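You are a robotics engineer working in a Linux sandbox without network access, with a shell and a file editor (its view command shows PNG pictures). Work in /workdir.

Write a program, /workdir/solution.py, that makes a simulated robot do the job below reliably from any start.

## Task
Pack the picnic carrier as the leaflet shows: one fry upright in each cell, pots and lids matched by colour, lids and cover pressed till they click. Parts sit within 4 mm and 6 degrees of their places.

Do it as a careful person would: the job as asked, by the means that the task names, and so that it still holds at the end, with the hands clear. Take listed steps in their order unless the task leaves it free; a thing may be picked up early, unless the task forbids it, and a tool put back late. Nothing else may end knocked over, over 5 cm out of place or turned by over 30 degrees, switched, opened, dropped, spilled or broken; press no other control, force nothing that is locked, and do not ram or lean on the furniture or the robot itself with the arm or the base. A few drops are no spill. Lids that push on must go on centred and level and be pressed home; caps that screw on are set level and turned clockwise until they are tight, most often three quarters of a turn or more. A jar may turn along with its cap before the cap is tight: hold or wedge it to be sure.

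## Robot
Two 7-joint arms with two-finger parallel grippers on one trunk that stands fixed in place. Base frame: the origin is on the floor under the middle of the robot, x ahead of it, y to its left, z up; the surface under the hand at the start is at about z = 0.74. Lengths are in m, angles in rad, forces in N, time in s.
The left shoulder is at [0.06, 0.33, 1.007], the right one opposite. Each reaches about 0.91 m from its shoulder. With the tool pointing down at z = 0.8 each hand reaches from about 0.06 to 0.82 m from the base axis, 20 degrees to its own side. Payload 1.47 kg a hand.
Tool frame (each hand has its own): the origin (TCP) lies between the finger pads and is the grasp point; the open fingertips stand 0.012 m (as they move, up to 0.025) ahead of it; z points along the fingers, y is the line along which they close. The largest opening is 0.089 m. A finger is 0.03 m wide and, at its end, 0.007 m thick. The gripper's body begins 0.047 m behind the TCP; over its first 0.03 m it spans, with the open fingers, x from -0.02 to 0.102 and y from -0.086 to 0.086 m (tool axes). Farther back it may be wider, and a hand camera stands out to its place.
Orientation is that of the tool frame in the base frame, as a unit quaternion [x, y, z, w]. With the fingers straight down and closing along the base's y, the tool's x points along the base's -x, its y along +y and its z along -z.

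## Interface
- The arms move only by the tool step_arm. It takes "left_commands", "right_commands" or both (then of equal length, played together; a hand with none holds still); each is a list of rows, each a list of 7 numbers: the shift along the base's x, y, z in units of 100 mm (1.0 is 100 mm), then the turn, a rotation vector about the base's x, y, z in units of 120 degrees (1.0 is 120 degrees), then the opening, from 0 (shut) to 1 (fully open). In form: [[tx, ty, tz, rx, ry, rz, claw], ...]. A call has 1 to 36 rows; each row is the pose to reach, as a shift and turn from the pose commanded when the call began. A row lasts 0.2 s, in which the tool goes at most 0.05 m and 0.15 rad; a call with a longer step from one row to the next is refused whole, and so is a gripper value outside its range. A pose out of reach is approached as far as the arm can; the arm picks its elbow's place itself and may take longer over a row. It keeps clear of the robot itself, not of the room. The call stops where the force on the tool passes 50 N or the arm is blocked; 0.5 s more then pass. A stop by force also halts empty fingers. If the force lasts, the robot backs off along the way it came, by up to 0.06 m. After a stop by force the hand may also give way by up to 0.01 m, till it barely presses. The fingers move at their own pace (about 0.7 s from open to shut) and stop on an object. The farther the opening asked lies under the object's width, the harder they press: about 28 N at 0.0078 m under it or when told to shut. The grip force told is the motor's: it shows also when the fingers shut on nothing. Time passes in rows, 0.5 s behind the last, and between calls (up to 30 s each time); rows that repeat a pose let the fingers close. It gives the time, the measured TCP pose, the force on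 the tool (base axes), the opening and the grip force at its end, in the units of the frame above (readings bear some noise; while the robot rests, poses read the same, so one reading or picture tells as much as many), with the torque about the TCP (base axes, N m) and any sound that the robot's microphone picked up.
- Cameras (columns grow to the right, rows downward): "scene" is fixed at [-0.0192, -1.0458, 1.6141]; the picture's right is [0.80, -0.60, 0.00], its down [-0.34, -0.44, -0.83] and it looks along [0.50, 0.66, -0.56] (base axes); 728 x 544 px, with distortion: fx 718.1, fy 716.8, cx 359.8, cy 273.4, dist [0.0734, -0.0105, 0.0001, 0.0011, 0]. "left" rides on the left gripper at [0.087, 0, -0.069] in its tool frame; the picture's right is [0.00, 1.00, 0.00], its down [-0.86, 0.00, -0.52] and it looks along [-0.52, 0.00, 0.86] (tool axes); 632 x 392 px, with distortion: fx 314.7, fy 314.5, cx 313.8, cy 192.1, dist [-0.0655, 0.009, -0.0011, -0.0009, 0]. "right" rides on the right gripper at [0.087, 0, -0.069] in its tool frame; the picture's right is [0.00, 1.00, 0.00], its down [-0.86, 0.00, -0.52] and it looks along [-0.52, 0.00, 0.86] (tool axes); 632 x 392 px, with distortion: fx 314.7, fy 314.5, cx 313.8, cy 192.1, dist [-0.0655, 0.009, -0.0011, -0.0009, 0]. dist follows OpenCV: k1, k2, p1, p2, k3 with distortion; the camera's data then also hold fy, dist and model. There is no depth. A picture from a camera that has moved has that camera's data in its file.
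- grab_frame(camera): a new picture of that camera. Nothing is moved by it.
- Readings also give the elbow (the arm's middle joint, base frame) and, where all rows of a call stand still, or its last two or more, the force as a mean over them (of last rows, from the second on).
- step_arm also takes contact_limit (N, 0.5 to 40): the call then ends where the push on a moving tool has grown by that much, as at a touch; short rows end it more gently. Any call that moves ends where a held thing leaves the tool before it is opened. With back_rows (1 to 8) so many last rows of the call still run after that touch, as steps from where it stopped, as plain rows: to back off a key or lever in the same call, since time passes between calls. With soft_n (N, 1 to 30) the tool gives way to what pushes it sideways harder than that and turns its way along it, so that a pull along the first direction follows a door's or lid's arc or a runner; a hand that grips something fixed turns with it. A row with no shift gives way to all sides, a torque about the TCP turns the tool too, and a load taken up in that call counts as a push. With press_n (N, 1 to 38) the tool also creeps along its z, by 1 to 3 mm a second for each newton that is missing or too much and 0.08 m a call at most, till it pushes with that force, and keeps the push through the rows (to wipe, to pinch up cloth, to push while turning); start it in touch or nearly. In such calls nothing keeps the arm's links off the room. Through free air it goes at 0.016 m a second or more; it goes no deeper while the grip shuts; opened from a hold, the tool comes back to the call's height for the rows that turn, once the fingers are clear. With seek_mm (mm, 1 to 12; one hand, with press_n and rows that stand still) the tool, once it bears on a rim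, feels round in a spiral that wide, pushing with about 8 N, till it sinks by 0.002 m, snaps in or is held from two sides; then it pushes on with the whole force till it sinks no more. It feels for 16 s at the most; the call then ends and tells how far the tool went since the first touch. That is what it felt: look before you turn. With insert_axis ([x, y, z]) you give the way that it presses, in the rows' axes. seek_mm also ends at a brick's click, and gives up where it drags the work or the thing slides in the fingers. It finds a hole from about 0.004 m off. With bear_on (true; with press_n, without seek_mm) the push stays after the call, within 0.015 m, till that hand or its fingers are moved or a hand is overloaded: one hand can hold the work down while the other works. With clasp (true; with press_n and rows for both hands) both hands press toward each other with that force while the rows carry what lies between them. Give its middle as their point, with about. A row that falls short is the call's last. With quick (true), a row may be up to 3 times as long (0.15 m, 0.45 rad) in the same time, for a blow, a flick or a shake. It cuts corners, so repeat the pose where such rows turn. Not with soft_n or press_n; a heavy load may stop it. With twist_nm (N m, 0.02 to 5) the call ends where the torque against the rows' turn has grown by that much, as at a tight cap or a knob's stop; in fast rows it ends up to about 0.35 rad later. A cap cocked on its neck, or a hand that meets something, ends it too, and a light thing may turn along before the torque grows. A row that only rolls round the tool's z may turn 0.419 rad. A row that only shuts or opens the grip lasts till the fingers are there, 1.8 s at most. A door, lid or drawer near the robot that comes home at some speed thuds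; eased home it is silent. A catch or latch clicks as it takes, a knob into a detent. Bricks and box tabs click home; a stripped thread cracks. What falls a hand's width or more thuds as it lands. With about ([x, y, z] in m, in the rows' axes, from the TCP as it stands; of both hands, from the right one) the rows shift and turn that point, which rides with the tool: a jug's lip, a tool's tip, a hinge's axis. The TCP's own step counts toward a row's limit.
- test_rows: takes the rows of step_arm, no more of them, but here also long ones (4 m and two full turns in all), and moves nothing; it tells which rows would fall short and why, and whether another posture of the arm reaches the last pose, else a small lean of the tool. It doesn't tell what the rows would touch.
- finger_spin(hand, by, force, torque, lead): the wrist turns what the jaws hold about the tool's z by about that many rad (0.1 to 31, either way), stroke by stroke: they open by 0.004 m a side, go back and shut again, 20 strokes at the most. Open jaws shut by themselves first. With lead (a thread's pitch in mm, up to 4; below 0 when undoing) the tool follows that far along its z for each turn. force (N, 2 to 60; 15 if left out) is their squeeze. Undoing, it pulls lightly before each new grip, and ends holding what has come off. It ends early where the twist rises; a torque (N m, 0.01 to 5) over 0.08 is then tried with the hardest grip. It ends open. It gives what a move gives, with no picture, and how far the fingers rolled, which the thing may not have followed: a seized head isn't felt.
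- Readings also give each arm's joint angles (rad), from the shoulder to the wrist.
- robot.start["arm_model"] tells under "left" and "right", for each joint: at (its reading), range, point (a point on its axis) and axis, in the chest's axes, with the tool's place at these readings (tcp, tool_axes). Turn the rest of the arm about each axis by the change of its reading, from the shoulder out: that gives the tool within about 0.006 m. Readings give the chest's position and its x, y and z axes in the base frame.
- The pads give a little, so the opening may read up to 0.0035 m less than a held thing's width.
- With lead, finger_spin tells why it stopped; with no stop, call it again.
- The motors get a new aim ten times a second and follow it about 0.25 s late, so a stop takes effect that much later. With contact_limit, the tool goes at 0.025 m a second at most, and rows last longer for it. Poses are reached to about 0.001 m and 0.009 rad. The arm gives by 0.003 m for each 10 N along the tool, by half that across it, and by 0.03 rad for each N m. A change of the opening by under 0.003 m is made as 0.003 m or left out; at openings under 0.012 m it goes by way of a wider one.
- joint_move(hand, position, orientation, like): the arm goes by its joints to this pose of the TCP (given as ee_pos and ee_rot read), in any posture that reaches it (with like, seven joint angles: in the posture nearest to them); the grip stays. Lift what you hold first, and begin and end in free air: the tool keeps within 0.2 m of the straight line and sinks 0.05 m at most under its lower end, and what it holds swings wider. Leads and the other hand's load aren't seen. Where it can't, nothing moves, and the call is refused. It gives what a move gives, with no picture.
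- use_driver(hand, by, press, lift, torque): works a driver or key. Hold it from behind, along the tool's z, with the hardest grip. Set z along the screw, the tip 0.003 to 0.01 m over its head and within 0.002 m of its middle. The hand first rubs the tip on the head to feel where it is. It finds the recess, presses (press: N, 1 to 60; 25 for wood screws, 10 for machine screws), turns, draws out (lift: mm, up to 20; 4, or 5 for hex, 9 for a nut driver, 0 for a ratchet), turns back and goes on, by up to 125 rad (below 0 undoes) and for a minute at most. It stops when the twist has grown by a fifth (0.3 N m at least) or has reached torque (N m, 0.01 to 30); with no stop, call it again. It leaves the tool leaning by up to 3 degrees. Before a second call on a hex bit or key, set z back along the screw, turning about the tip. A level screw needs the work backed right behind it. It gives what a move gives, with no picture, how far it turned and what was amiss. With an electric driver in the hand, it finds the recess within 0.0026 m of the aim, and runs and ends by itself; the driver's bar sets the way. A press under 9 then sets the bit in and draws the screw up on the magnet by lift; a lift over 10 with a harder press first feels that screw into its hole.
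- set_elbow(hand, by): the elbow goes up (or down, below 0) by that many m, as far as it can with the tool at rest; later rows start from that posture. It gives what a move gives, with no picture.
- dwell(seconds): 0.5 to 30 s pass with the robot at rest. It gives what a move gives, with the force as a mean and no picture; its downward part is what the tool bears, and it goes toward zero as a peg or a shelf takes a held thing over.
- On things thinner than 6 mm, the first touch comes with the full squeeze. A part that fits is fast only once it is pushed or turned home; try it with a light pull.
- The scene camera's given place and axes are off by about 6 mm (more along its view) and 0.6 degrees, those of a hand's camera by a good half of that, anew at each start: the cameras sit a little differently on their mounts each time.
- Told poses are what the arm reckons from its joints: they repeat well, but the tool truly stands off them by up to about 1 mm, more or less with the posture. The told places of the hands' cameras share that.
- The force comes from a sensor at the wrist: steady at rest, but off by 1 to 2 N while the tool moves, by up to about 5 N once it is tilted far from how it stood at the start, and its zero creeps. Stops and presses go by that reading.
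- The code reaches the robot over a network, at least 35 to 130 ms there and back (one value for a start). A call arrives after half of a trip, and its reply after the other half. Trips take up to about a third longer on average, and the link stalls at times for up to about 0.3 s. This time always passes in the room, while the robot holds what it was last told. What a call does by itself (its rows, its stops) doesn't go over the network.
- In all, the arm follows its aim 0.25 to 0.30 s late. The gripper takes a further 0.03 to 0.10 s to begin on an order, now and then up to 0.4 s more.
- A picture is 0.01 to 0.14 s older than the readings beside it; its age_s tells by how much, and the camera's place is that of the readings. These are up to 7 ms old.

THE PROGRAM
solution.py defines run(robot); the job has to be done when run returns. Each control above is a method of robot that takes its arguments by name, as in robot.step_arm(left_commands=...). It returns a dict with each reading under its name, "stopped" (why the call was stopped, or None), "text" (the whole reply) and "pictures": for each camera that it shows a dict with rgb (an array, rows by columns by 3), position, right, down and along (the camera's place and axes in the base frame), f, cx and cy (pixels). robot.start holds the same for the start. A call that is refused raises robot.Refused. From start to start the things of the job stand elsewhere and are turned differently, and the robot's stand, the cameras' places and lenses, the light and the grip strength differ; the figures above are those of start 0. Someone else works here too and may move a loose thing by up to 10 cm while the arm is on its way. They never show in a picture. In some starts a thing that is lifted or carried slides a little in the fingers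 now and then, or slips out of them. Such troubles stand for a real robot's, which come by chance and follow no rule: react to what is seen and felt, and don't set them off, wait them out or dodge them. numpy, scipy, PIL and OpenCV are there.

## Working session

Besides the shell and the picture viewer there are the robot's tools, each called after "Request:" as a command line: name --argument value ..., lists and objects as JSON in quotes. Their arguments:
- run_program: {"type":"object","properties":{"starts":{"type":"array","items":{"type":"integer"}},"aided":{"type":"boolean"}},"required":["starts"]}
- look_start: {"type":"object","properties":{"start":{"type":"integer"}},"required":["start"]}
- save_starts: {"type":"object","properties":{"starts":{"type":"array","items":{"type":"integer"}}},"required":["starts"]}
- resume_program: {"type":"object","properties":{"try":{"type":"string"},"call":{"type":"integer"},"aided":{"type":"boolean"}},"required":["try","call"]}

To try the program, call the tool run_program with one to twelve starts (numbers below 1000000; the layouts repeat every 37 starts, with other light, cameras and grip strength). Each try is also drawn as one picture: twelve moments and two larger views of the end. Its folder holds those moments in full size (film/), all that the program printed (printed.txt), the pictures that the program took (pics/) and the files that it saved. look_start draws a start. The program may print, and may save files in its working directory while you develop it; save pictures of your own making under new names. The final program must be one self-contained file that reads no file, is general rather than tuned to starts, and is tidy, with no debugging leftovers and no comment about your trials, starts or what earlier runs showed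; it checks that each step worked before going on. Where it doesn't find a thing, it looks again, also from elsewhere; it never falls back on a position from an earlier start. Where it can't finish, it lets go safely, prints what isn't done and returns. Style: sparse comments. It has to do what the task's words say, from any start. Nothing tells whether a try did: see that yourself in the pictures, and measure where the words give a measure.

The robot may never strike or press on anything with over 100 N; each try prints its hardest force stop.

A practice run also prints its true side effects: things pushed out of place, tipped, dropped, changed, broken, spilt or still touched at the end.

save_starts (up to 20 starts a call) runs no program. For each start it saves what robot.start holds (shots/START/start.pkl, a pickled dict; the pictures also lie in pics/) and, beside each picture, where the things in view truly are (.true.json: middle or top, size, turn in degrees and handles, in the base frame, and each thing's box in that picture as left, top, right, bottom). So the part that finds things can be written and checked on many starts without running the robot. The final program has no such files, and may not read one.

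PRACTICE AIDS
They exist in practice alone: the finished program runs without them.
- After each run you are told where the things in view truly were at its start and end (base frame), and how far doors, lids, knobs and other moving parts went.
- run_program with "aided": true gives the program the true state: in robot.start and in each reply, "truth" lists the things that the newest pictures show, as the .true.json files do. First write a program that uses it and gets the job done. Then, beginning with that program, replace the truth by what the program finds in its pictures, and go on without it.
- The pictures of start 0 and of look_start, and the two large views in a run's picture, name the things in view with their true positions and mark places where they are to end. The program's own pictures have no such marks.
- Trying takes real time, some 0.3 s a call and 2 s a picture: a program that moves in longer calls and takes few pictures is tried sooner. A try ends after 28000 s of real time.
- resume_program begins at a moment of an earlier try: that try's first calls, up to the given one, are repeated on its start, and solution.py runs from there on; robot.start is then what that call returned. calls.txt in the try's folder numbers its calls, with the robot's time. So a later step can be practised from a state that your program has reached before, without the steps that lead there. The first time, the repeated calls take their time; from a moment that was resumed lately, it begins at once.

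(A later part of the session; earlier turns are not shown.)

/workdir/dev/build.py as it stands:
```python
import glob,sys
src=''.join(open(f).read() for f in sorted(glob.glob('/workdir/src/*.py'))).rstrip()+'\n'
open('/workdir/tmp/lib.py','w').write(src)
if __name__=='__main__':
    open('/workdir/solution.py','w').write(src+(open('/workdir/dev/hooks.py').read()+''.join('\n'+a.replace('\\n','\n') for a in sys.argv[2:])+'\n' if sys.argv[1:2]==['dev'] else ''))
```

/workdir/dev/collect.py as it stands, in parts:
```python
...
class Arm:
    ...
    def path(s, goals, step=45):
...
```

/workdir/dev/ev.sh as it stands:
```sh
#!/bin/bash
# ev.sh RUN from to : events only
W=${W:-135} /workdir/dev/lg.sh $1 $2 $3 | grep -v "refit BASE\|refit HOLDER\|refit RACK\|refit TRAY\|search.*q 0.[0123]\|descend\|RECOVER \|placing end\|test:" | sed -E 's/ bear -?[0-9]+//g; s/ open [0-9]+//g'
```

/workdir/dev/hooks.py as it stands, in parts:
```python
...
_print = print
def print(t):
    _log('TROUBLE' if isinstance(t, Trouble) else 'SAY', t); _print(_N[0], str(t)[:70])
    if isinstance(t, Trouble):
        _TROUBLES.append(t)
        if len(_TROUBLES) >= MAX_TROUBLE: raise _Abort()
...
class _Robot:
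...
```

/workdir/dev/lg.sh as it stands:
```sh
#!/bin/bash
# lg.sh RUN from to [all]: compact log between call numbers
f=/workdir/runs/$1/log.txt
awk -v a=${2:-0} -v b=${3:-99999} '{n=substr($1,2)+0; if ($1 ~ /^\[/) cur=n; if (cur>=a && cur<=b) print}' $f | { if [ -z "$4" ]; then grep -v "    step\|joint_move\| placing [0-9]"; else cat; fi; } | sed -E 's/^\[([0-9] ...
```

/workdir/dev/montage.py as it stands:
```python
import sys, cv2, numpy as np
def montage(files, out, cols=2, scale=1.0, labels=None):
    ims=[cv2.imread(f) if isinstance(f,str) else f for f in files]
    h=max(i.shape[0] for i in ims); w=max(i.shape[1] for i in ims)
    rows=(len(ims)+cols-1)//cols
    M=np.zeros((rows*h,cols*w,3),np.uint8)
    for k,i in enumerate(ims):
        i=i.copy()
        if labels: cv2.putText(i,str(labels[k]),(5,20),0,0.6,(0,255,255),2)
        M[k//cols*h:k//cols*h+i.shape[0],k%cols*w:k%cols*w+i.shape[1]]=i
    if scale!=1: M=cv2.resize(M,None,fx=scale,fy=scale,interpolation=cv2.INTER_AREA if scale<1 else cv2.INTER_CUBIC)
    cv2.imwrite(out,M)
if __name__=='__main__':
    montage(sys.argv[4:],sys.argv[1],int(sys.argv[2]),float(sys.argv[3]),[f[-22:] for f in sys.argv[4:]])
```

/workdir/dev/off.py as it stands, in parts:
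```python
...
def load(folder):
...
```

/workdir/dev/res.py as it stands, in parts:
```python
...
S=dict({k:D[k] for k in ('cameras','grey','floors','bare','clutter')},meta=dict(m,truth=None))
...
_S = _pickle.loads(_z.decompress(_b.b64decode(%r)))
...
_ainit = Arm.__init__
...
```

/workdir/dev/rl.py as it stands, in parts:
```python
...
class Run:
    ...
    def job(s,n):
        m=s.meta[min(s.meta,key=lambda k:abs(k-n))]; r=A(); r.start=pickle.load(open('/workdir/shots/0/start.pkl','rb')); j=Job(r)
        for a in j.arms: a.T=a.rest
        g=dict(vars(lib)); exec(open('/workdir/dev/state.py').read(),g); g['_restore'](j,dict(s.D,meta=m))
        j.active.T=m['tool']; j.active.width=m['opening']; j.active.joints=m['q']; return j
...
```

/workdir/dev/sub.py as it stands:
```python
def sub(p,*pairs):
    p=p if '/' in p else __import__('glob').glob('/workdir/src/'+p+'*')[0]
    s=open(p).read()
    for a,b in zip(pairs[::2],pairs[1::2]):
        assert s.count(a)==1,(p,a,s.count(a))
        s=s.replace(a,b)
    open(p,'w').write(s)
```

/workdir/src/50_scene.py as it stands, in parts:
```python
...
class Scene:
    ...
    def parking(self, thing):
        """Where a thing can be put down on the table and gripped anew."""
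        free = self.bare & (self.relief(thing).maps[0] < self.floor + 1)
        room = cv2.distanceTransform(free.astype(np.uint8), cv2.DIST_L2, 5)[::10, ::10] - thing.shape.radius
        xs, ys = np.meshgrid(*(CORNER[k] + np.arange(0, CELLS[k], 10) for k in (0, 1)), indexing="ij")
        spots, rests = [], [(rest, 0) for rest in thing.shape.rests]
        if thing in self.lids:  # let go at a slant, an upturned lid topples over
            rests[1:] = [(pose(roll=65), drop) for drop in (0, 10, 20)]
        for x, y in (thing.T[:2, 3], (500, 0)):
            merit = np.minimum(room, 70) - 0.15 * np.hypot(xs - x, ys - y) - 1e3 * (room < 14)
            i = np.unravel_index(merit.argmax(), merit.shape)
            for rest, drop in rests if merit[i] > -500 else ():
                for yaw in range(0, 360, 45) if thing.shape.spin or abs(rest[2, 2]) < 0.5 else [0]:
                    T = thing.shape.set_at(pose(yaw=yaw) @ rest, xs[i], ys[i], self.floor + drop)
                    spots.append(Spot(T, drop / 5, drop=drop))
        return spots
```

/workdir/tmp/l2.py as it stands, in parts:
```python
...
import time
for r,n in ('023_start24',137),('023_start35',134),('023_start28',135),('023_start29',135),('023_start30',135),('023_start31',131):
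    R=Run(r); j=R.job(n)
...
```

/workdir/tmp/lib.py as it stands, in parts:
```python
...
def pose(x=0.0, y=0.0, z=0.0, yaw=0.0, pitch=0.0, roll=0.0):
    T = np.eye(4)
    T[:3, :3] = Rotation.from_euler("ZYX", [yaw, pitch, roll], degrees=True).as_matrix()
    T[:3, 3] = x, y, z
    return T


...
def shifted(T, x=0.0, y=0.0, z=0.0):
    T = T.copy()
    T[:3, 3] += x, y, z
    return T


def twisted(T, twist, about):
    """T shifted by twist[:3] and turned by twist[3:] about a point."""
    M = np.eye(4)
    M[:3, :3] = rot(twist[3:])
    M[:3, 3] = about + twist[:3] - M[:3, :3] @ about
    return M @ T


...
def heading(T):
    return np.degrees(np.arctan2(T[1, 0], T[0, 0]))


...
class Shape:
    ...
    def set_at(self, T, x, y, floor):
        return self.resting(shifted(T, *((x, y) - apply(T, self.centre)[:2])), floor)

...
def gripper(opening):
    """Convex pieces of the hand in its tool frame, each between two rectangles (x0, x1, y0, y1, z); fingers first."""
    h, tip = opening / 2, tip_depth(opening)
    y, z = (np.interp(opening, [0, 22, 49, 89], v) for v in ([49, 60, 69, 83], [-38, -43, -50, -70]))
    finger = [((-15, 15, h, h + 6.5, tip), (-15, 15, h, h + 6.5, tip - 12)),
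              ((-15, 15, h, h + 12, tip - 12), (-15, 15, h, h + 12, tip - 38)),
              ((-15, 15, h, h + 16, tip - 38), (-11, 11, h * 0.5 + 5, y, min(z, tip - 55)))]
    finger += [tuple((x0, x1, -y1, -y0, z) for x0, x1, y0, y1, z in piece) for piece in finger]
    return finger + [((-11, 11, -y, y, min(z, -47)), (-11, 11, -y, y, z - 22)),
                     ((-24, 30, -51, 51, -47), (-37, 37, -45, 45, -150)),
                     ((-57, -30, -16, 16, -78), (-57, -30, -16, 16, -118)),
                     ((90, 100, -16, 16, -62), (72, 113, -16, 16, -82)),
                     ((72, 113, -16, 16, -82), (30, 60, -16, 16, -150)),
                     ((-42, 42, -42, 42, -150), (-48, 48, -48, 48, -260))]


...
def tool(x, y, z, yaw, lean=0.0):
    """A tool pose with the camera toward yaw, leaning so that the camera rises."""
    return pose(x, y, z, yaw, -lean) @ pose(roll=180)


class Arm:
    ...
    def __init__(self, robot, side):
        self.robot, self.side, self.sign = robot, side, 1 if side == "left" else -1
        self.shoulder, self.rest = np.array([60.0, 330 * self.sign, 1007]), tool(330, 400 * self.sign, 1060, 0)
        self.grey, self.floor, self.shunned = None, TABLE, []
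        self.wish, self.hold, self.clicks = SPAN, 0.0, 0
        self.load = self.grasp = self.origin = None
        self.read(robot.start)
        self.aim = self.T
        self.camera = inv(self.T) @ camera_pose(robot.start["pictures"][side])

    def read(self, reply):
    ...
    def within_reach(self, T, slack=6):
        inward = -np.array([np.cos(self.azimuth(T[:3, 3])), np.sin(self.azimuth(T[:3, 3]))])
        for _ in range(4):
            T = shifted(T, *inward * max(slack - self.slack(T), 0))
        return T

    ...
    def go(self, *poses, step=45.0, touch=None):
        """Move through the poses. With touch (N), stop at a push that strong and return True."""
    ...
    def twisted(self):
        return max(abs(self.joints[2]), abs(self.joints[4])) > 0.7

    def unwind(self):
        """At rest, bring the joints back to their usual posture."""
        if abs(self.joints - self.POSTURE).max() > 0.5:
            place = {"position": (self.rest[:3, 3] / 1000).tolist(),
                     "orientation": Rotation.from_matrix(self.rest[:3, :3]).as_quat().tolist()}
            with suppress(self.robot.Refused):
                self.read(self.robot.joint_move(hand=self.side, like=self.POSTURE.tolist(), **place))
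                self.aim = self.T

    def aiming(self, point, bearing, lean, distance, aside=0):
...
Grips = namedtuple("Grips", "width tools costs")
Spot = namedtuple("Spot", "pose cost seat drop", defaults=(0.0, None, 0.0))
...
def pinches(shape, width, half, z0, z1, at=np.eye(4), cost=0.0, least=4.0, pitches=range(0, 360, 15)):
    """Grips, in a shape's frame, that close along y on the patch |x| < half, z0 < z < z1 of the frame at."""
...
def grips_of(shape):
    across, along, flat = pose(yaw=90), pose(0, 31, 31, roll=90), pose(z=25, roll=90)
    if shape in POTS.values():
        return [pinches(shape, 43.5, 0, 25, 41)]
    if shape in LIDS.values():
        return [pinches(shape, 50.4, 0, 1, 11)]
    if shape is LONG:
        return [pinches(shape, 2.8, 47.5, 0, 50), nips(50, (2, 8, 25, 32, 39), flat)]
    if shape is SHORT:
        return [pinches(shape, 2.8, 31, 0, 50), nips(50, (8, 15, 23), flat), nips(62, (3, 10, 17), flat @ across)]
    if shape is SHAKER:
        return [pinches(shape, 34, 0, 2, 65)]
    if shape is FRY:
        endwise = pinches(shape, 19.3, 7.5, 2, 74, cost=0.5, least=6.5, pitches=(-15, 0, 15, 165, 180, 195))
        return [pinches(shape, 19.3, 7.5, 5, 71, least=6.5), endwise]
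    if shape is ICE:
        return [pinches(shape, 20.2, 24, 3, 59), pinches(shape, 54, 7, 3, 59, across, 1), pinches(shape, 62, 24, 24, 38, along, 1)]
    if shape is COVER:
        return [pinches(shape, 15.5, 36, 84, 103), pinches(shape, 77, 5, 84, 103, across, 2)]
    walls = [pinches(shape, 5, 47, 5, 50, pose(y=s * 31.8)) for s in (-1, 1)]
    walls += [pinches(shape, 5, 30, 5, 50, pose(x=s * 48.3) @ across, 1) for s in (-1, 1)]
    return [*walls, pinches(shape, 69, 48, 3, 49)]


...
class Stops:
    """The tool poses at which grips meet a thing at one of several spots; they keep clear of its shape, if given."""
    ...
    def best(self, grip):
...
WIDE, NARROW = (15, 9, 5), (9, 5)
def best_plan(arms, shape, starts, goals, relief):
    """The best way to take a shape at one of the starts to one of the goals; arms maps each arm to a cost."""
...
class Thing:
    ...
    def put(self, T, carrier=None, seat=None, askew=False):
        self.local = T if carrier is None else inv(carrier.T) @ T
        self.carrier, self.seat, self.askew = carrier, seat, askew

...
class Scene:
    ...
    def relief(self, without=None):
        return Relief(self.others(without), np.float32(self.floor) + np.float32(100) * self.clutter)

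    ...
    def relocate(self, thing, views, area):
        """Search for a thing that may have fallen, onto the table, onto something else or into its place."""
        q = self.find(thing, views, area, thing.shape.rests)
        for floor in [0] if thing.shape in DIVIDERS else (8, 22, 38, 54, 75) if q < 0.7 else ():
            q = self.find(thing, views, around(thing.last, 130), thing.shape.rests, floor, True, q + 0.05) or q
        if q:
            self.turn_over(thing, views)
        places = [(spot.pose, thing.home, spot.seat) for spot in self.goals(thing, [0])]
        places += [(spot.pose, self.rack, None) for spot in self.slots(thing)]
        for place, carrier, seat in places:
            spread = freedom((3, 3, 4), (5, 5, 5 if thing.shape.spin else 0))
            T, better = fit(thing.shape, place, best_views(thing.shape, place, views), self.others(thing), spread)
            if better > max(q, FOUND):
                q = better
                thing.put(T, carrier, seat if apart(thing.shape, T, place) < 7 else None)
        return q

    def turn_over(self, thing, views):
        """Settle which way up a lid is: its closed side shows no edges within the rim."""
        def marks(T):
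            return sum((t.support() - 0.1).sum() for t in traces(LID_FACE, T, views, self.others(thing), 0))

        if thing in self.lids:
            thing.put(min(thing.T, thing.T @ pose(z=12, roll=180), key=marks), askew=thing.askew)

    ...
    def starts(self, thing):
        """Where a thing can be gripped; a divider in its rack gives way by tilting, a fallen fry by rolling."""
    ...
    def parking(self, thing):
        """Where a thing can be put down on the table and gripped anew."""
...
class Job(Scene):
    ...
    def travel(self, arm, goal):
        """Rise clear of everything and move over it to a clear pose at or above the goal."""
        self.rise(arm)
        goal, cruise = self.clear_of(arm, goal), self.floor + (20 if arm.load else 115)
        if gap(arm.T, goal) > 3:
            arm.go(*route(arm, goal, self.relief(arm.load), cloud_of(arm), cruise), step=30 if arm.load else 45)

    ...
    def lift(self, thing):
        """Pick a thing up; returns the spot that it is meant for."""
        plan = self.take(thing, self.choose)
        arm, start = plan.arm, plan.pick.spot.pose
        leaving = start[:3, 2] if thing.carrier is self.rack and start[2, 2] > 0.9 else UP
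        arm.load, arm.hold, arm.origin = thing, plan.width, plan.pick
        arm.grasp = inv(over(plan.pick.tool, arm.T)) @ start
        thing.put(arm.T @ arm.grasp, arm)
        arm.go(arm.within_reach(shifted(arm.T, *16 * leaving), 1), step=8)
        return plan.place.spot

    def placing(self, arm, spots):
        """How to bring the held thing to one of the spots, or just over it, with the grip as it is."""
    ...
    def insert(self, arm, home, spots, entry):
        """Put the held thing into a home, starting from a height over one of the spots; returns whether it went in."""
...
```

```bash
cd /workdir && cat dev/res.py dev/state.py && python - <<'E'
import sys; sys.path.insert(0,'dev')
from sub import sub
sub('30','''        self.shoulder, self.rest = np.array([60.0, 330 * self.sign, 1007]), tool(330, 400 * self.sign, 1060, 0)
''','''        self.model, self.chest = robot.start["arm_model"][side], np.array(robot.start["chest position"]) * 1000
        self.shoulder, self.rest = self.chest + (60, 330 * self.sign, 0), tool(330, 400 * self.sign, 1060, 0)
''',
'''    def unwind(self):
        """At rest, bring the joints back to their usual posture."""
        if abs(self.joints - self.POSTURE).max() > 0.5:
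            place = {"position": (self.rest[:3, 3] / 1000).tolist(),
                     "orientation": Rotation.from_matrix(self.rest[:3, :3]).as_quat().tolist()}
            with suppress(self.robot.Refused):
                self.read(self.robot.joint_move(hand=self.side, like=self.POSTURE.tolist(), **place))
                self.aim = self.T
''','''    def forward(self, joints):
        """The tool's pose at these joint angles."""
        model = {key: np.array(value, float) for key, value in self.model.items()}
        T = pose(*1000 * model["tcp"])
        T[:3, :3] = model["tool_axes"].T
        for turn, axis, point in zip(*(a[::-1] for a in (joints - model["at"], model["axis"], model["point"]))):
            T = twisted(T, np.r_[0, 0, 0, turn * axis], 1000 * point)
        return shifted(T, *self.chest)

    def unwind(self):
        """At rest, bring the joints back to their usual posture, in stages if need be."""
        for share in 1, 1 / 3, 1 / 2, 1:
            if abs(self.joints - self.POSTURE).max() > 0.5:
                joints = self.joints + share * (self.POSTURE - self.joints)
                T = self.forward(joints)
                place = {"position": (T[:3, 3] / 1000).tolist(),
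                         "orientation": Rotation.from_matrix(T[:3, :3]).as_quat().tolist()}
                with suppress(self.robot.Refused):
                    self.read(self.robot.joint_move(hand=self.side, like=joints.tolist(), **place))
                    self.aim = self.T
''')
sub('60','''        arm.go(arm.within_reach(shifted(arm.T, *16 * leaving), 1), step=8)
''','''        arm.go(arm.within_reach(shifted(arm.T, *16 * leaving), 1), step=8)
        if arm.joints[5] < 0:  # a wrist that is bent back must straighten before it swings sideways
            self.travel(arm, tool(*arm.T[:3, 3], heading(arm.T)))
''',
'''        else:
            self.turn_over(thing, views)
''','''        elif thing.last is not None:
            self.turn_over(thing, views)
''')
sub('10','''    finger = [((-15, 15, h, h + 6.5, tip), (-15, 15, h, h + 6.5, tip - 12)),
              ((-15, 15, h, h + 12, tip - 12), (-15, 15, h, h + 12, tip - 38)),''','''    finger = [((-15, 15, h, h + 6.5, tip), (-15, 15, h, h + 6.5, tip - 8.6)),
              ((-15, 15, h, h + 12, tip - 8.6), (-15, 15, h, h + 12, tip - 38)),''')
sub('40','pinches(shape, 19.3, 7.5, 2, 74, cost=0.5','pinches(shape, 19.3, 7.5, 0, 76, cost=0.5')
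E
for r in runs/022* runs/023*; do awk '/took w/{t=$0; sub(/.*q \[/,"",t); sub(/\].*/,"",t); split(t,a," "); neg=(a[6]<0)} /    step/{s=$0} /insert /{if(neg){sub(/.*q \[/,"",s); sub(/\].*/,"",s); split(s,b," "); printf "%s/%s ", b[5], b[6]}; neg=0}' $r/log.txt; done
```

```text
import sys,pickle,zlib,base64,glob,subprocess
D=pickle.load(open('/workdir/runs/'+sys.argv[1]+'/dev.pkl','rb'))
m=min(D['meta'],key=lambda m:abs(m['n']-int(sys.argv[2])))
S=dict({k:D[k] for k in ('cameras','grey','floors','bare','clutter')},meta=dict(m,truth=None))
code=open('/workdir/dev/state.py').read()+'''
import zlib as _z, base64 as _b
_S = _pickle.loads(_z.decompress(_b.b64decode(%r)))
_N[0] = %d
_ainit = Arm.__init__
def _a(s, robot, side):
    robot.start.setdefault('pictures', {}); robot.start['pictures'] = {**robot.start['pictures'], side: dict(right=[1, 0, 0], down=[0, 1, 0], along=[0, 0, 1], position=[0, 0, 0])}
    _ainit(s, robot, side)
Arm.__init__ = _a
def _survey(s):
    _restore(s, _S); s._skip = [t for t in s.parts if t.seat is not None]; AFTER(s)
def AFTER(s): pass
Job.survey = _survey
_pack = Job.pack
def _p(s, t):
    if t in s._skip: s._skip.remove(t); return True
    return _pack(s, t)
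Job.pack = _p
'''%(base64.b64encode(zlib.compress(pickle.dumps(S))),m['n']-1)
subprocess.run(['python','/workdir/dev/build.py','dev'])
open('/workdir/solution.py','a').write(code+''.join('\n'+(open(a).read() if a.endswith('.py') else a.replace('\\n','\n')) for a in sys.argv[3:])+'\n')
print('resume at call',m['n']-1,m['side'],m['load'])
class _Fake:
    def __init__(s, robot): s.r = robot
def _restore(job, S):
    for a in job.arms: a.camera, a.grey, a.floor = S['cameras'][a.side], S['grey'][a.side], S['floors'][a.side]
    m = S['meta']; arm = next(a for a in job.arms if a.side == m['side']); job.active = arm; job.floor = arm.floor
    job.bare, job.clutter = (np.unpackbits(S[k])[:CELLS[0] * CELLS[1]].reshape(CELLS) > 0 for k in ('bare', 'clutter'))
    arm.wish = m['opening'] if not m['load'] else 0
    for t, (_, _, T) in zip(job.things, m['things']):
        if T is None: t.last = job.base.centre; continue
        t.put(T)
        seat = next((k for k, s in enumerate(t.seats) if t.home.T is not None and norm(apply(t.home.T @ s, t.shape.centre) - t.centre) < 9), None)
        if m['load'] == t.name and arm.load is None and norm(t.centre - m['tool'][:3, 3]) < 100: t.carrier, t.local, arm.load, arm.hold = arm, inv(m['tool']) @ T, t, m['opening']; arm.grasp = t.local
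        elif seat is not None: t.put(T, t.home, seat)
        elif t.shape is FRY and norm(t.centre - job.tray.centre) < 115: t.put(T, job.tray)
        elif t.shape in (LONG, SHORT) and norm(t.centre - job.rack.centre) < 60: t.put(T, job.rack)
0.7/0.8 0.6/0.8 0.5/0.6 0.2/1.5 0.3/1.6 0.5/0.9 0.7/0.9 0.5/0.9 0.2/0.9 -0.2/1.5 1./1.2 0.8/0.9 0.7/0.8 0./0.5 0.4/0.1 0.6/0.7 0.2/0.8 0.8/1.3 0.7/1.1 0.3/1. 0.4/1. 0.1/0.9 -0.1/0.8 0.6/1. 0.3/1.1 -0./1. 0.4/0.5 1.1/0.8 0.5/0.5 0.2/0.5 -0.3/0.5 0.7/0.5 0.6/0.5 -0.1/1.6 0.8/1. 0.2/1.5 0.7/0.8 0.1/1.4 0.7/0.8 0.7/0.7 0.1/0.7 0.6/0.7 0.3/0.5 0.4/0.6 0.4/1.1 0.4/1.2 0.3/1. -0./1.1 -0.2/1.6 1.2/0.3 0.8/0.3 0.7/0.1 0.4/0.6 0.5/0.7 0.1/1.3 0.5/1.3 -1./1.5 0.1/1.2 -0.2/1.1 -0.6/1.4 0.1/1.5 2.6/-0.8 2.5/-1. 1.1/0.8 1.1/0.6 -0.1/0.8 -0./0.7 
```

```bash
cd /workdir && python - <<'E'
import sys; sys.path.insert(0,'dev')
from sub import sub
sub('/workdir/dev/res.py',"meta=dict(m,truth=None))","meta=dict(m,truth=None),model=pickle.load(open('/workdir/shots/0/start.pkl','rb'))['arm_model'])",
"    _ainit(s, robot, side)","    robot.start.setdefault('arm_model', _S['model']); _ainit(s, robot, side)")
E
cat > tmp/l3.py <<'E'
import sys; sys.path.insert(0,'/workdir/dev')
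from rl import *
R=Run('023_start24'); j=R.job(137); t=j.lids[0]
t.put(t.T@pose(z=12,roll=180)); arms={a:0 for a in j.arms}; rel=j.relief(t); st=j.starts(t); sp=j.parking(t)
xy=sp[0].pose[:2,3]; print(xy, sp[-1].pose[:2,3])
g=grips_of(t.shape)[0]
for L in 60,45:
    m=abs(np.degrees(np.arccos(g.tools[:,2,2]))-L)<1; S=Stops(j.arms[1],t.shape,Grips(g.width,g.tools[m],None),st,rel,WIDE)
    print(L,[(g.tools[m][k][:3,3].round().tolist(),round(float(S.best(k).cost),1)) for k in np.nonzero(np.isfinite(S.bounds))[0]][:12])
for roll in 65,75,90:
  for drop in 0,10,20,30,40:
    spots=[Spot(t.shape.set_at(pose(yaw=y)@pose(roll=roll),*xy,j.floor+drop)) for y in range(0,360,45)]
    p=best_plan(arms,t.shape,st,spots,rel); print(roll,drop,round(p.cost,1),end=' | ')
  print()
E
python tmp/l3.py
```

```text
[ 550. -370.] [523.7 -86.3]
60 [([-12.0, 0.0, -15.0], 4.2), ([-11.0, 0.0, -18.0], 4.2), ([-11.0, 0.0, -14.0], 4.2), ([-9.0, 0.0, -17.0], 4.2), ([-8.0, 0.0, -16.0], 4.2), ([-7.0, 0.0, -16.0], 4.2), ([-6.0, 0.0, -15.0], 4.1)]
45 [([-7.0, 0.0, -18.0], 2.4), ([-6.0, 0.0, -17.0], 2.4)]
65 0 inf | 65 10 inf | 65 20 inf | 65 30 13.4 | 65 40 12.3 | 
75 0 inf | 75 10 11.0 | 75 20 11.0 | 75 30 11.0 | 75 40 11.0 | 
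90 0 9.7 | 90 10 9.3 | 90 20 9.3 | 90 30 9.3 | 90 40 9.2 | 
```

```bash
cd /workdir && sed -i 's/for drop in (0, 10, 20)\]/for drop in (20, 30, 40)]/' src/50_scene.py && python dev/res.py 023_start21 412 'UNTIL("cover")'; dev/ev.sh 021_start1 280 310;  dev/ev.sh 021_start16 355 380
```

```text
resume at call 411 left None
282 insert False
282 placing NONE
282 placing NONE
298 refit purplelid q 0.89 d [0.3 0 0] 
298 refit yellowlid q 0.92 d [-0.2 0.2 0] 
298 search whitelid 3 3 q 0.68 (409.7 -372.6 742.3 yaw 0.1 tilt 0.0)
298 search whitelid 3 3 q 0.71 (409.6 -370.9 762.8 yaw -0.1 tilt 166.8)
298 search whitelid 3 3 q 0.68 (409.8 -371.3 763.9 yaw -2.0 tilt 176.4)
298 search whitelid 3 3 q 0.42 (314.8 -469.6 805.6 yaw -89.0 tilt 71.6)
298 search whitelid 3 3 q 0.51 (331.3 -255.8 823.8 yaw -89.6 tilt 65.2)
298 search whitelid 3 3 q 0.49 (340.9 -251.8 844.5 yaw -89.3 tilt 65.2)
298 RECOVERED (409.7 -372.6 742.3 yaw 0.1 tilt 0.0)
298 plan right cost 4.1 w 50 pick[0.4 lean -0 slack 372] place[0.6 lean 0 slack 109 seat 0 drop 3]
302 refit whitelid q 0.66 d [0.2 0 0.1] 
302 refit whitelid q 0.67 d [0.1 0 0.1] 
302 plan right cost 4.1 w 50 pick[0.4 lean -0 slack 372] place[0.6 lean 0 slack 109 seat 0 drop 3]
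306 took w 49.6 q [0.3 0.1 -0.4 2.7 0.1 0.4 -1.7]
355 grip whitelid q 0.64 d [0.3 0 -0.3] r [0 -0.4 0] 
355 grip whitelid q 0.76 d [1.7 0.1 -1.6] r [0 0.4 0] 
355 refit whitepot q 0.60 d [0.4 -0.1 0] err [0.7 -0.7 -0.2]
360 grip whitelid q 0.65 d [0.3 0 -0.2] r [0 -0.4 0] 
360 grip whitelid q 0.72 d [1.7 0.1 -1.6] r [0 0.4 0] 
360 refit whitepot q 0.50 d [0.4 0 0] err [0.7 -0.3 -0.2]
365 grip whitelid q 0.68 d [0.3 0 -0.2] r [0 -0.4 0] 
365 grip whitelid q 0.81 d [1.7 0.2 -1.6] r [0 0.4 0] 
365 refit whitepot q 0.52 d [0.4 0.1 0] err [0.6 -0.1 -0.1]
368 insert False
368 placing NONE
372 plan left cost 3.7 w 50 pick[0.0 lean -0 slack 36] place[0.6 lean 0 slack 134 seat 0 drop 3]
377 refit whitelid q 0.63 d [-0.1 -0.4 0.1] 
377 refit SHAKER q 0.82 d [0 0.1 0.1] err [-0.1 -0.5 0.2]
377 refit whitelid q 0.63 d [0 0 0.1] 
377 plan left cost 3.7 w 50 pick[0.0 lean -0 slack 36] place[0.6 lean 0 slack 134 seat 0 drop 3]
```

Request:
resume_program --try "023_start21" --call 411 --aided true

```text
start 21: the program ran to its end; ended at 815 s after 54 calls; force stops 0; side effects: pc fry1 is still touched; picture: runs/024_start21/film.png
truly, at the start (base frame, m): carrier base middle [0.654, -0.04, 0.754], turned 93.0 degrees; mayonnaise pot middle [0.567, -0.188, 0.761], turned 28.0 degrees; horseradish pot middle [0.539, -0.276, 0.761], turned -30.0 degrees; mustard pot middle [0.525, 0.031, 0.761], turned -14.0 degrees; ice pack middle [0.497, 0.289, 0.771], turned 167.0 degrees; parmesan shaker middle [0.634, 0.091, 0.773], turned -90.0 degrees; fry holder middle [0.476, 0.199, 0.765], turned -7.0 degrees; long divider middle [0.663, 0.22, 0.771], turned -73.0 degrees; short divider middle [0.625, 0.208, 0.771], turned -73.0 degrees; short divider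 middle [0.586, 0.196, 0.771], turned -73.0 degrees; zucchini fry middle [0.632, 0.468, 0.762], turned -83.0 degrees; zucchini fry middle [0.635, 0.427, 0.762], turned -90.0 degrees; zucchini fry middle [0.639, 0.377, 0.762], turned -84.0 degrees; zucchini fry middle [0.74, 0.479, 0.762], turned -88.0 degrees; zucchini fry middle [0.743, 0.429, 0.762], turned -82.0 degrees; zucchini fry middle [0.746, 0.385, 0.762], turned -86.0 degrees
truly, at the end (base frame, m): carrier base middle [0.607, 0.019, 0.754], turned 95.0 degrees; mayonnaise pot middle [0.575, -0.039, 0.767], turned 32.0 degrees; horseradish pot middle [0.57, 0.016, 0.767], turned -9.0 degrees; mustard pot middle [0.566, 0.07, 0.767], turned -25.0 degrees; ice pack middle [0.607, 0.072, 0.777], turned 95.0 degrees; parmesan shaker middle [0.644, 0.075, 0.779], turned -115.0 degrees; fry holder middle [0.637, -0.008, 0.771], turned 95.0 degrees; long divider middle [0.637, -0.008, 0.775], turned -85.0 degrees; short divider middle [0.635, 0.008, 0.775], turned 5.0 degrees; short divider middle [0.639, -0.025, 0.775], turned 5.0 degrees; zucchini fry middle [0.653, -0.007, 0.788], turned 5.0 degrees; zucchini fry middle [0.651, 0.055, 0.88], turned 0.0 degrees; zucchini fry middle [0.639, 0.377, 0.762], turned -84.0 degrees; zucchini fry middle [0.74, 0.479, 0.762], turned -88.0 degrees; zucchini fry middle [0.743, 0.429, 0.762], turned -82.0 degrees; zucchini fry middle [0.746, 0.385, 0.762], turned -86.0 degrees
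422 the left arm did not get there. 
424 the left arm did not get there. 
429 the left arm did not get there. 
438 the left arm did not get there. 
447 the left arm did not get there. 
456 the left arm did not get there. 
465 the left arm did not get there.
```

```bash
cd /workdir && W=200 dev/lg.sh 024_start21 411 440 all | sed -E 's/F \[[^]]*\] //; s/left hand out of reach, approached as far as the arm can//'
```

```text
411 DRAWN base (607.4 17.7 740.9 yaw 94.6 tilt 0.0)
411 PACK fry (598.4 425.9 762.4 yaw -0.2 tilt 90.0)
411 plan left cost 8.5 w 19 pick[2.3 lean 45 bear -10 slack 315 open 34] place[3.7 lean -45 bear 121 slack 136 open 28 seat 3 drop 0]
414 refit FRY q 0.59 d [-0.8 -0.6 0] r [0 0 2.2] err [-0.4 -0.9 0.4]
414 plan left cost 8.6 w 19 pick[2.3 lean 45 bear -8 slack 317 open 34] place[3.7 lean -45 bear 121 slack 136 open 28 seat 3 drop 0]
416 step l 7 [594.1 423.7 811.4] w 0.0341 q [-1.2 0.8 1.2 2.4 0.7 -0.7 -1.2] 
417 step l 12 [593.1 423.1 778.6] w 0.0341 q [-1.1 0.9 1.1 2.4 0.6 -0.8 -1.2] 
417 descend short -0.4
418 step l 2 [593.1 423.2 778.7] w 0.0201 q [-1.1 0.9 1.1 2.4 0.6 -0.8 -1.2] 
418 took w 20.1 q [-1.1 0.9 1.1 2.4 0.6 -0.8 -1.2]
419 step l 5 [593.3 423.7 794.4] w 0.0201 q [-1.1 0.9 1.1 2.4 0.6 -0.7 -1.2] 
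420 step l 11 [593 423.4 834.2] w 0.0201 q [-0.6 1.2 1.1 1.1 2.2 -1.4 -2.8] 
420 placing 3.7 lean -45 bear 121 slack 136 seat 3 drop 0
421 step l 4 [593.1 423.6 839.9] w 0.0201 q [-0.6 1.2 1.1 1.1 2.2 -1.4 -2.8] 
422 step l 22 [633.8 141.3 904] w 0.0201 q [-0.1 1.3 1.2 0.4 2.5 -1.4 -1.6] : row 17 (row 17: the arm is stretched; short by 
422 TROUBLE the left arm did not get there. 
423 step l 5 [631.3 142 928.7] w 0.0201 q [-0.1 1.3 1.4 0.4 2.4 -1.5 -1.6] 
424 step l 24 [612.4 159.2 938] w 0.0201 q [0.1 1.3 1.2 0 2.4 -1.7 -1.8] : row 3 (row 3: joint 6 at its end (1 is at the shou
424 TROUBLE the left arm did not get there. 
425 REFUSED joint_move it found no way there; nothing moved
426 REFUSED joint_move it found no way there; nothing moved
427 REFUSED joint_move it found no way there; nothing moved
428 REFUSED joint_move it found no way there; nothing moved
428 placing 3.5 lean -45 bear 121 slack 136 seat 3 drop 0
429 step l 11 [630.2 99.9 928.4] w 0.0201 q [0 1.3 1.4 0.4 2.4 -1.4 -1.3] : row 5 (row 5: the arm is stretched; short by 0.00
429 TROUBLE the left arm did not get there. 
430 step l 5 [627.4 99.8 946.1] w 0.0201 q [0 1.3 1.5 0.4 2.3 -1.4 -1.3] : row 3 (row 3: the arm is stretched; short by 0.009
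431 step l 22 [343.2 386 1055.1] w 0.0201 q [-1.6 0.8 2.1 2 2.5 -1.6 -2.4] 
432 step l 4 [330.1 400.4 1060.1] w 0.0201 q [-1.6 0.8 2.1 2 2.5 -1.6 -2.5] 
433 REFUSED joint_move it found no way there; nothing moved
434 joint_move l 0 [607.6 384.8 986.4] w 0.0201 q [-1.1 0.3 1.4 2.2 1.7 -0.6 -1.7] 
435 REFUSED joint_move it found no way there; nothing moved
436 REFUSED joint_move it found no way there; nothing moved
436 placing 3.7 lean -45 bear 121 slack 136 seat 3 drop 0
437 step l 22 [644.2 84.5 927.4] w 0.0201 q [-0.2 1.3 1.4 0.7 2.4 -1.2 -1.2] 
438 step l 6 [645.3 72.5 925.6] w 0.0201 q [0 1.3 1.4 0.5 2.4 -1.3 -1.2] : row 1 (row 1: the arm is stretched; short by 0.004
438 TROUBLE the left arm did not get there. 
439 step l 5 [643.4 73.3 942.5] w 0.0201 q [0 1.3 1.5 0.4 2.3 -1.3 -1.2] : row 3 (row 3: the arm is stretched; short by 0.009
440 step l 22 [356.3 371.2 1050.6] w 0.0201 q [-1.5 0.8 2.1 2 2.5 -1.6 -2.3] 
```

```bash
cd /workdir && for r in runs/016* runs/017* runs/021* runs/022* runs/023*; do awk -v r=$(basename $r) '/ plan /{p=$0; sub(/.*pick\[[0-9.]+ /,"",p); sub(/ open.*place\[[0-9.]+/," ->",p); sub(/ open.*/,"",p)} /took w/{t=$0; sub(/.*q \[/,"",t); sub(/\].*/,"",t); split(t,a," "); neg=(a[6]<0.05); n=0; pp=p; nn=$1} /    step/{ if(neg){n++; s=$0; sub(/.*q \[/,"",s); sub(/\].*/,"",s); split(s,b," "); if(n==2){printf "%s %s %s | %s | %s\n", (b[6]<0?"FLIP":"ok"), r, nn, t, pp; neg=0}}}' $r/log.txt; done | sed -E 's/ +/ /g; s/_start/:/' > tmp/flips.txt; grep -c ok tmp/flips.txt; grep FLIP tmp/flips.txt; grep ok tmp/flips.txt | sort -t'|' -k3 | awk 'NR%4==0' | head -40
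```

```text
82
FLIP 016:0 [355 | 0.6 0.8 -0.6 2.6 0.2 -1.1 0.5 | lean 60 bear 10 slack 355 -> lean -30 bear 118 slack 105
FLIP 016:26 [420 | -0.9 0.9 1.1 2.4 0.6 -0.8 -1.1 | lean 45 bear -6 slack 324 -> lean -45 bear -66 slack 57
FLIP 016:34 [539 | -1. 1.1 1.1 1.5 2.1 -1.2 -2.8 | lean -0 bear -19 slack 234 -> lean -0 bear -4 slack 157
FLIP 016:8 [446 | 0.1 0.9 -0.3 2.2 -0.1 -0.9 0.3 | lean 60 bear -1 slack 245 -> lean -30 bear -53 slack 19
FLIP 017:0 [471 | 0. 0.7 0.1 2.1 0.8 -0.5 -0.4 | lean 45 bear 14 slack 240 -> lean -45 bear 116 slack 146
FLIP 017:13 [420 | -0.6 0.8 0.5 2.1 0.2 -0.4 -0.7 | lean 45 bear -11 slack 213 -> lean -45 bear 97 slack 169
FLIP 017:22 [412 | -1.1 1. 0.8 2.3 -0.5 -0.6 -0.6 | lean 60 bear -26 slack 286 -> lean -30 bear 128 slack 187
FLIP 017:8 [353 | -1.1 1. 0.8 2.5 -0. -1.1 -0.7 | lean 60 bear -7 slack 335 -> lean -30 bear -51 slack 40
FLIP 017:8 [376 | 2.3 -0.6 -2.6 2.6 -0.1 -0.6 -0.3 | lean 45 bear -11 slack 341 -> lean -45 bear -137 slack 268
FLIP 021:1 [1185 | 0.8 1.2 -1. 2.4 -0.2 -1.1 1. | lean 60 bear 4 slack 295 -> lean -30 bear -54 slack 49
FLIP 021:1 [1221 | 0.2 0.6 -0.3 2.4 0. -0.6 0.2 | lean 45 bear 6 slack 300 -> lean -45 bear 122 slack 197
FLIP 021:16 [1037 | -1.1 1. 1.2 2. 1.2 -0.3 -2.2 | lean 45 bear -29 slack 245 -> lean -45 bear -55 slack 34
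FLIP 021:26 [727 | -0.3 0.6 0.2 2.5 -0.1 -0.7 -0.1 | lean 45 bear -6 slack 317 -> lean -45 bear 104 slack 173
FLIP 021:3 [868 | 1.2 1.4 -0.8 1.1 0. -0.1 1. | lean 60 bear -22 slack 42 -> lean -30 bear -106 slack 259
FLIP 021:8 [529 | -1.1 1. 0.7 2.5 -0. -1.1 -0.7 | lean 60 bear -7 slack 332 -> lean -30 bear -52 slack 47
FLIP 021:8 [625 | 0.2 0.8 -0.3 2.6 -0. -1.2 0.2 | lean 60 bear 1 slack 336 -> lean -30 bear -46 slack 39
FLIP 021:8 [706 | -0.9 0.8 0.6 2.1 0.2 -0.4 -0.7 | lean 45 bear -12 slack 227 -> lean -45 bear -136 slack 270
FLIP 021:8 [742 | 0.2 0.8 -0.3 2.3 0.2 -0.9 0.2 | lean 57 bear 10 slack 277 -> lean -45 bear 128 slack 270
FLIP 021:8 [788 | -0.3 0.8 0. 2.2 -0. -0.9 -0. | lean 60 bear -1 slack 242 -> lean -30 bear -47 slack 41
FLIP 021:8 [823 | -0.6 0.9 0.5 2.3 0.1 -1. -0.4 | lean 59 bear -1 slack 265 -> lean -30 bear -47 slack 41
FLIP 021:8 [916 | 0.7 0.9 -0.9 2.2 -0.6 -0.6 1.2 | lean 45 bear 11 slack 248 -> lean -45 bear 44 slack 127
FLIP 022:113 [451 | -0.3 0.7 0.3 2.2 -0. -0.5 -0.3 | lean 45 bear -8 slack 253 -> lean -45 bear 114 slack 108
FLIP 022:117 [407 | -0.2 0.8 0.1 2.2 -0. -1. -0.1 | lean 60 bear -3 slack 255 -> lean -30 bear -67 slack 13
FLIP 022:121 [372 | 0.1 0.6 -0.2 2.3 -0. -0.6 0.2 | lean 45 bear 4 slack 270 -> lean -45 bear 107 slack 102
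FLIP 022:121 [459 | 0.1 0.8 -0.2 1.9 0.3 -0.3 -0. | lean 45 bear 8 slack 169 -> lean -45 bear 107 slack 134
FLIP 022:122 [446 | 0. 0.7 -0.2 2.2 -0.1 -0.5 0.2 | lean 45 bear 3 slack 251 -> lean -45 bear 119 slack 87
FLIP 022:125 [452 | 1.2 0.9 -1.1 2.5 -0.4 -0.5 1.2 | lean 45 bear 23 slack 314 -> lean -45 bear 104 slack 53
FLIP 022:126 [355 | -0.3 0.5 0.1 2.5 0. -0.7 -0.1 | lean 45 bear -0 slack 336 -> lean -45 bear 105 slack 59
FLIP 022:126 [510 | 0.2 0.7 -0.5 2.2 -0.3 -0.5 0.6 | lean 45 bear 5 slack 237 -> lean -45 bear 104 slack 26
FLIP 022:130 [375 | -0.1 0.5 0.2 2.3 0.3 -0.1 -0.4 | lean 30 bear -5 slack 264 -> lean -60 bear 119 slack 181
FLIP 022:130 [438 | 0.5 0.9 -0.6 1.9 -0.8 -0.4 1.1 | lean 45 bear 3 slack 184 -> lean -45 bear 121 slack 207
FLIP 022:130 [580 | -0.2 0.8 0.1 1.9 -0.3 -0.4 0.1 | lean 45 bear -7 slack 184 -> lean -45 bear 125 slack 152
FLIP 022:131 [424 | -0.1 0.9 0.1 2. -0.1 -0.8 -0. | lean 60 bear -2 slack 206 -> lean -30 bear -65 slack 44
FLIP 023:21 [357 | -1.1 1. 0.8 2.5 -0. -1.1 -0.8 | lean 60 bear -7 slack 310 -> lean -30 bear 123 slack 109
FLIP 023:21 [416 | -1.1 1. 1.1 2.4 0.6 -0.8 -1.2 | lean 45 bear -9 slack 317 -> lean -45 bear 121 slack 136
FLIP 023:23 [370 | 0.5 0.6 -0.4 2.4 0.1 -0.6 0.3 | lean 45 bear 10 slack 294 -> lean -45 bear 117 slack 107
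FLIP 023:23 [440 | 0.1 0.8 -0.2 2. -0.1 -0.4 0.2 | lean 45 bear 2 slack 188 -> lean -45 bear 120 slack 98
FLIP 023:23 [488 | 0.6 0.9 -0.7 1.9 -0.7 -0.3 1.2 | lean 45 bear 13 slack 179 -> lean -45 bear 122 slack 128
FLIP 023:24 [448 | 0.4 0.7 -0.6 2.3 -0.3 -0.6 0.6 | lean 45 bear 7 slack 264 -> lean -45 bear 102 slack 65
FLIP 023:28 [455 | 0.8 0.9 -0.8 1.9 -0.6 -0.1 1.5 | lean 45 bear 28 slack 187 -> lean -45 bear 136 slack 167
FLIP 023:30 [413 | -0.6 1. 0.7 2.1 -0.1 -0.8 -0.7 | lean 60 bear -11 slack 224 -> lean -30 bear 91 slack 16
FLIP 023:31 [338 | 0.2 0.4 -0.3 2.3 -0.8 -0.2 0.8 | lean 30 bear 6 slack 295 -> lean -60 bear -96 slack 33
FLIP 023:31 [449 | 0.7 0.8 -0.7 2.1 -0.5 -0.5 1. | lean 45 bear 10 slack 222 -> lean -45 bear -99 slack 16
FLIP 023:32 [365 | -0.9 1.1 1.2 2.2 0.9 -0.6 -1.7 | lean 45 bear -19 slack 266 -> lean -45 bear 125 slack 142
FLIP 023:32 [401 | -0.8 1.3 1.4 1.5 1.7 -0.9 -3. | lean 30 bear -30 slack 205 -> lean -60 bear 125 slack 153
FLIP 023:32 [470 | -0.4 0.9 0.8 1.7 1.1 -0.2 -1.8 | lean 45 bear -18 slack 170 -> lean -45 bear 124 slack 110
FLIP 023:35 [445 | -0.1 0.6 0. 2.3 0. -0.6 -0. | lean 45 bear -0 slack 271 -> lean -45 bear -114 slack 85
ok 016:18 [395 | 0.2 0.4 -0.2 2.4 -0.6 -0.2 0.5 | lean 30 bear 1 slack 301 -> lean -60 bear 97 slack 23
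ok 023:31 [426 | -0.1 0.7 0.1 2.1 0. -0.5 -0.1 | lean 45 bear -1 slack 229 -> lean -45 bear -100 slack 47
ok 023:30 [436 | -0.5 0.8 0.5 2. 0.2 -0.4 -0.6 | lean 45 bear -10 slack 206 -> lean -45 bear 20 slack 49
ok 022:117 [505 | -0.8 0.8 0.7 2.2 0.3 -0.4 -0.8 | lean 45 bear -14 slack 242 -> lean -45 bear 109 slack 91
ok 022:117 [453 | -0.2 0.6 0.1 2.2 -0.1 -0.5 -0. | lean 45 bear -2 slack 251 -> lean -45 bear 109 slack 92
ok 022:121 [439 | -0.4 0.8 0.4 1.8 0.7 -0.3 -0.9 | lean 45 bear -3 slack 167 -> lean -45 bear 104 slack 134
ok 022:126 [489 | -0.5 0.7 0.3 2.2 0. -0.5 -0.3 | lean 45 bear -6 slack 234 -> lean -45 bear 106 slack 92
ok 017:36 [528 | -0.4 0.8 0.4 2. 0.1 -0.3 -0.5 | lean 45 bear -9 slack 187 -> lean -45 bear 121 slack 197
ok 022:121 [393 | 0.2 0.6 -0.4 2.3 -0.3 -0.6 0.4 | lean 45 bear 1 slack 270 -> lean -45 bear 103 slack 101
ok 022:125 [430 | 0.4 0.5 -0.3 2.5 0.2 -0.7 0.2 | lean 45 bear 11 slack 335 -> lean -45 bear 98 slack 48
ok 023:28 [432 | 0.7 0.8 -0.7 2.1 -0.3 -0.3 0.9 | lean 45 bear 18 slack 215 -> lean -45 bear 141 slack 219
ok 023:28 [482 | 0.8 0.9 -0.7 1.8 -1. -0.1 1.7 | lean 45 bear 28 slack 173 -> lean -45 bear 143 slack 193
ok 017:7 [530 | 0.6 0.8 -0.8 2.2 -0.6 -0.6 0.9 | lean 45 bear 5 slack 252 -> lean -45 bear 126 slack 184
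ok 023:24 [469 | 0.7 0.9 -1. 2.2 -0.7 -0.7 1.2 | lean 45 bear 7 slack 262 -> lean -45 bear 104 slack 34
ok 017:13 [344 | -1.1 1.1 0.9 2.5 0. -1. -1. | lean 60 bear -11 slack 315 -> lean -30 bear -76 slack 82
ok 016:5 [422 | -1.2 1.1 1. 2.5 -0. -0.9 -1. | lean 60 bear -13 slack 317 -> lean -30 bear -118 slack 214
ok 016:3 [443 | 1.1 1.4 -0.7 0.9 -0.8 0. 1.6 | lean 60 bear -21 slack 28 -> lean -30 bear -107 slack 199
ok 023:24 [426 | -0.3 0.8 0.1 2.3 -0.1 -1. -0.1 | lean 60 bear -5 slack 264 -> lean -30 bear 98 slack 31
ok 023:29 [509 | 1.2 1.4 -1.3 2. -0.5 -0.4 1.9 | lean 60 bear 26 slack 200 -> lean -30 bear 122 slack 114
ok 017:0 [400 | 1. 1.2 -1. 2.6 -0.1 -1.1 1.1 | lean 60 bear 8 slack 346 -> lean -30 bear 115 slack 101
```

```bash
cd /workdir && python - <<'E'
import sys; sys.path.insert(0,'dev')
from sub import sub
sub('60','''        if arm.joints[5] < 0:  # a wrist that is bent back must straighten before it swings sideways
            self.travel(arm, tool(*arm.T[:3, 3], heading(arm.T)))
''','')
E
cat > tmp/x1.py <<'E'
def run(robot):
    r=_Robot(robot); j=Job(r); a=j.arms[0]; a.wish=0
    def jm(q):
        T=a.forward(np.array(q,float))
        try:
            a.read(r.joint_move(hand='left',like=list(map(float,q)),position=(T[:3,3]/1000).tolist(),orientation=Rotation.from_matrix(T[:3,:3]).as_quat().tolist())); a.aim=a.T; _print('ok',np.round(q,1),'->',a.joints.round(1),a.T[:3,3].round(),a.width); return True
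        except robot.Refused as e: _print('refused',np.round(q,1),T[:3,3].round(),str(e)[:80])
    _print(a.joints)
    P=a.POSTURE.copy(); P[5]=-0.5
    q0=a.joints.copy()
    if not jm(P):
        for s in (1/3,1/2,1): jm(a.joints+s*(P-a.joints))
    try: a.go(a.rest)
    except Trouble as t: _print(t)
    _print(a.joints.round(1),a.T[:3,3].round(),a.width)
    jm(q0); 
    for s in (1/4,1/3,1/2,1): jm(a.joints+s*(q0-a.joints))
    for s in 1/np.arange(8,0,-1): jm(a.joints+s*(a.POSTURE-a.joints))
E
python dev/res.py 023_start21 412 tmp/x1.py
```

```text
resume at call 411 left None
```

Request:
resume_program --try "024_start21" --call 432

```text
start 21: the program ran to its end; ended at 793 s after 18 calls; force stops 0; side effects: pc fry1 is still touched; picture: runs/025_start21/film.png
truly, at the start (base frame, m): carrier base middle [0.654, -0.04, 0.754], turned 93.0 degrees; mayonnaise pot middle [0.567, -0.188, 0.761], turned 28.0 degrees; horseradish pot middle [0.539, -0.276, 0.761], turned -30.0 degrees; mustard pot middle [0.525, 0.031, 0.761], turned -14.0 degrees; ice pack middle [0.497, 0.289, 0.771], turned 167.0 degrees; parmesan shaker middle [0.634, 0.091, 0.773], turned -90.0 degrees; fry holder middle [0.476, 0.199, 0.765], turned -7.0 degrees; long divider middle [0.663, 0.22, 0.771], turned -73.0 degrees; short divider middle [0.625, 0.208, 0.771], turned -73.0 degrees; short divider middle [0.586, 0.196, 0.771], turned -73.0 degrees; zucchini fry middle [0.632, 0.468, 0.762], turned -83.0 degrees; zucchini fry middle [0.635, 0.427, 0.762], turned -90.0 degrees; zucchini fry middle [0.639, 0.377, 0.762], turned -84.0 degrees; zucchini fry middle [0.74, 0.479, 0.762], turned -88.0 degrees; zucchini fry middle [0.743, 0.429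, 0.762], turned -82.0 degrees; zucchini fry middle [0.746, 0.385, 0.762], turned -86.0 degrees
truly, at the end (base frame, m): carrier base middle [0.607, 0.019, 0.754], turned 95.0 degrees; mayonnaise pot middle [0.575, -0.039, 0.767], turned 32.0 degrees; horseradish pot middle [0.57, 0.016, 0.767], turned -9.0 degrees; mustard pot middle [0.566, 0.07, 0.767], turned -25.0 degrees; ice pack middle [0.607, 0.072, 0.777], turned 95.0 degrees; parmesan shaker middle [0.644, 0.075, 0.779], turned -115.0 degrees; fry holder middle [0.637, -0.008, 0.771], turned 95.0 degrees; long divider middle [0.637, -0.008, 0.775], turned -85.0 degrees; short divider middle [0.635, 0.008, 0.775], turned 5.0 degrees; short divider middle [0.639, -0.025, 0.775], turned 5.0 degrees; zucchini fry middle [0.653, -0.007, 0.788], turned 5.0 degrees; zucchini fry middle [0.334, 0.382, 1.002], turned -89.0 degrees; zucchini fry middle [0.639, 0.377, 0.762], turned -84.0 degrees; zucchini fry middle [0.74, 0.479, 0.762], turned -88.0 degrees; zucchini fry middle [0.743, 0.429, 0.762], turned -82.0 degrees; zucchini fry middle [0.746, 0.385, 0.762], turned -86.0 degrees
[-0.005  1.3    1.477  0.422  2.344 -1.349 -1.213]
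refused [-0.2 -0.7  0.   2.4  0.  -0.5 -0.2] [ 455.  410. 1458.] it found no way there; nothing moved
ok [-0.1  0.6  1.   1.1  1.6 -1.1 -0.9] -> [-0.1  0.6  1.   1.1  1.6 -1.1 -0.9] [ 727.  213. 1206.] 20.1
ok [-0.1 -0.   0.5  1.7  0.8 -0.8 -0.5] -> [-0.2 -0.   0.5  1.7  0.8 -0.8 -0.5] [ 616.  290. 1474.] 20.1
ok [-0.2 -0.7  0.   2.4  0.  -0.5 -0.2] -> [-0.2 -0.7 -0.   2.4 -0.  -0.5 -0.2] [ 455.  410. 1458.] 20.1
[-0.2 -0.7 -0.   2.4 -0.   1.5 -0.2] [ 330.  400. 1060.] 20.1
refused [-0.   1.3  1.5  0.4  2.3 -1.3 -1.2] [643.  74. 951.] it found no way there; nothing moved
ok [-0.1 -0.2  0.3  1.9  0.6  0.8 -0.5] -> [-0.1 -0.2  0.3  1.9  0.6  0.8 -0.5] [ 601.  153. 1207.] 20.1
ok [-0.1  0.3  0.7  1.4  1.2  0.1 -0.7] -> [-0.1  0.3  0.7  1.4  1.2  0.1 -0.7] [ 721.   27. 1328.] 20.1
refused [-0.   0.8  1.1  0.9  1.8 -0.6 -1. ] [ 784.   87. 1173.] it found no way there; nothing moved
refused [-0.   1.3  1.5  0.4  2.3 -1.3 -1.2] [643.  74. 951.] it found no way there; nothing moved
ok [-0.1  0.2  0.6  1.5  1.   0.2 -0.7] -> [-0.1  0.2  0.6  1.5  1.   0.2 -0.6] [ 693.   28. 1312.] 20.1
ok [-0.1  0.1  0.5  1.6  0.9  0.4 -0.6] -> [-0.2  0.1  0.6  1.6  0.9  0.4 -0.6] [ 664.   47. 1280.] 20.1
ok [-0.2 -0.1  0.5  1.8  0.7  0.6 -0.5] -> [-0.2 -0.1  0.5  1.8  0.7  0.6 -0.5] [ 632.   85. 1239.] 20.1
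ok [-0.2 -0.2  0.4  1.9  0.6  0.8 -0.5] -> [-0.3 -0.2  0.5  1.9  0.6  0.8 -0.5] [ 594.  140. 1193.] 20.1
ok [-0.2 -0.3  0.3  2.   0.4  1.  -0.4] -> [-0.2 -0.3  0.3  2.   0.5  1.  -0.4] [ 543.  206. 1151.] 20.1
ok [-0.2 -0.5  0.2  2.1  0.3  1.1 -0.3] -> [-0.2 -0.5  0.2  2.2  0.3  1.1 -0.3] [ 478.  272. 1112.] 20.1
ok [-0.2 -0.6  0.1  2.3  0.1  1.3 -0.3] -> [-0.2 -0.6  0.1  2.3  0.1  1.3 -0.3] [ 402.  333. 1078.] 20.1
ok [-0.2 -0.7  0.   2.4  0.   1.5 -0.2] -> [-0.2 -0.7 -0.   2.4 -0.   1.5 -0.2] [ 318.  383. 1048.] 20.1
```

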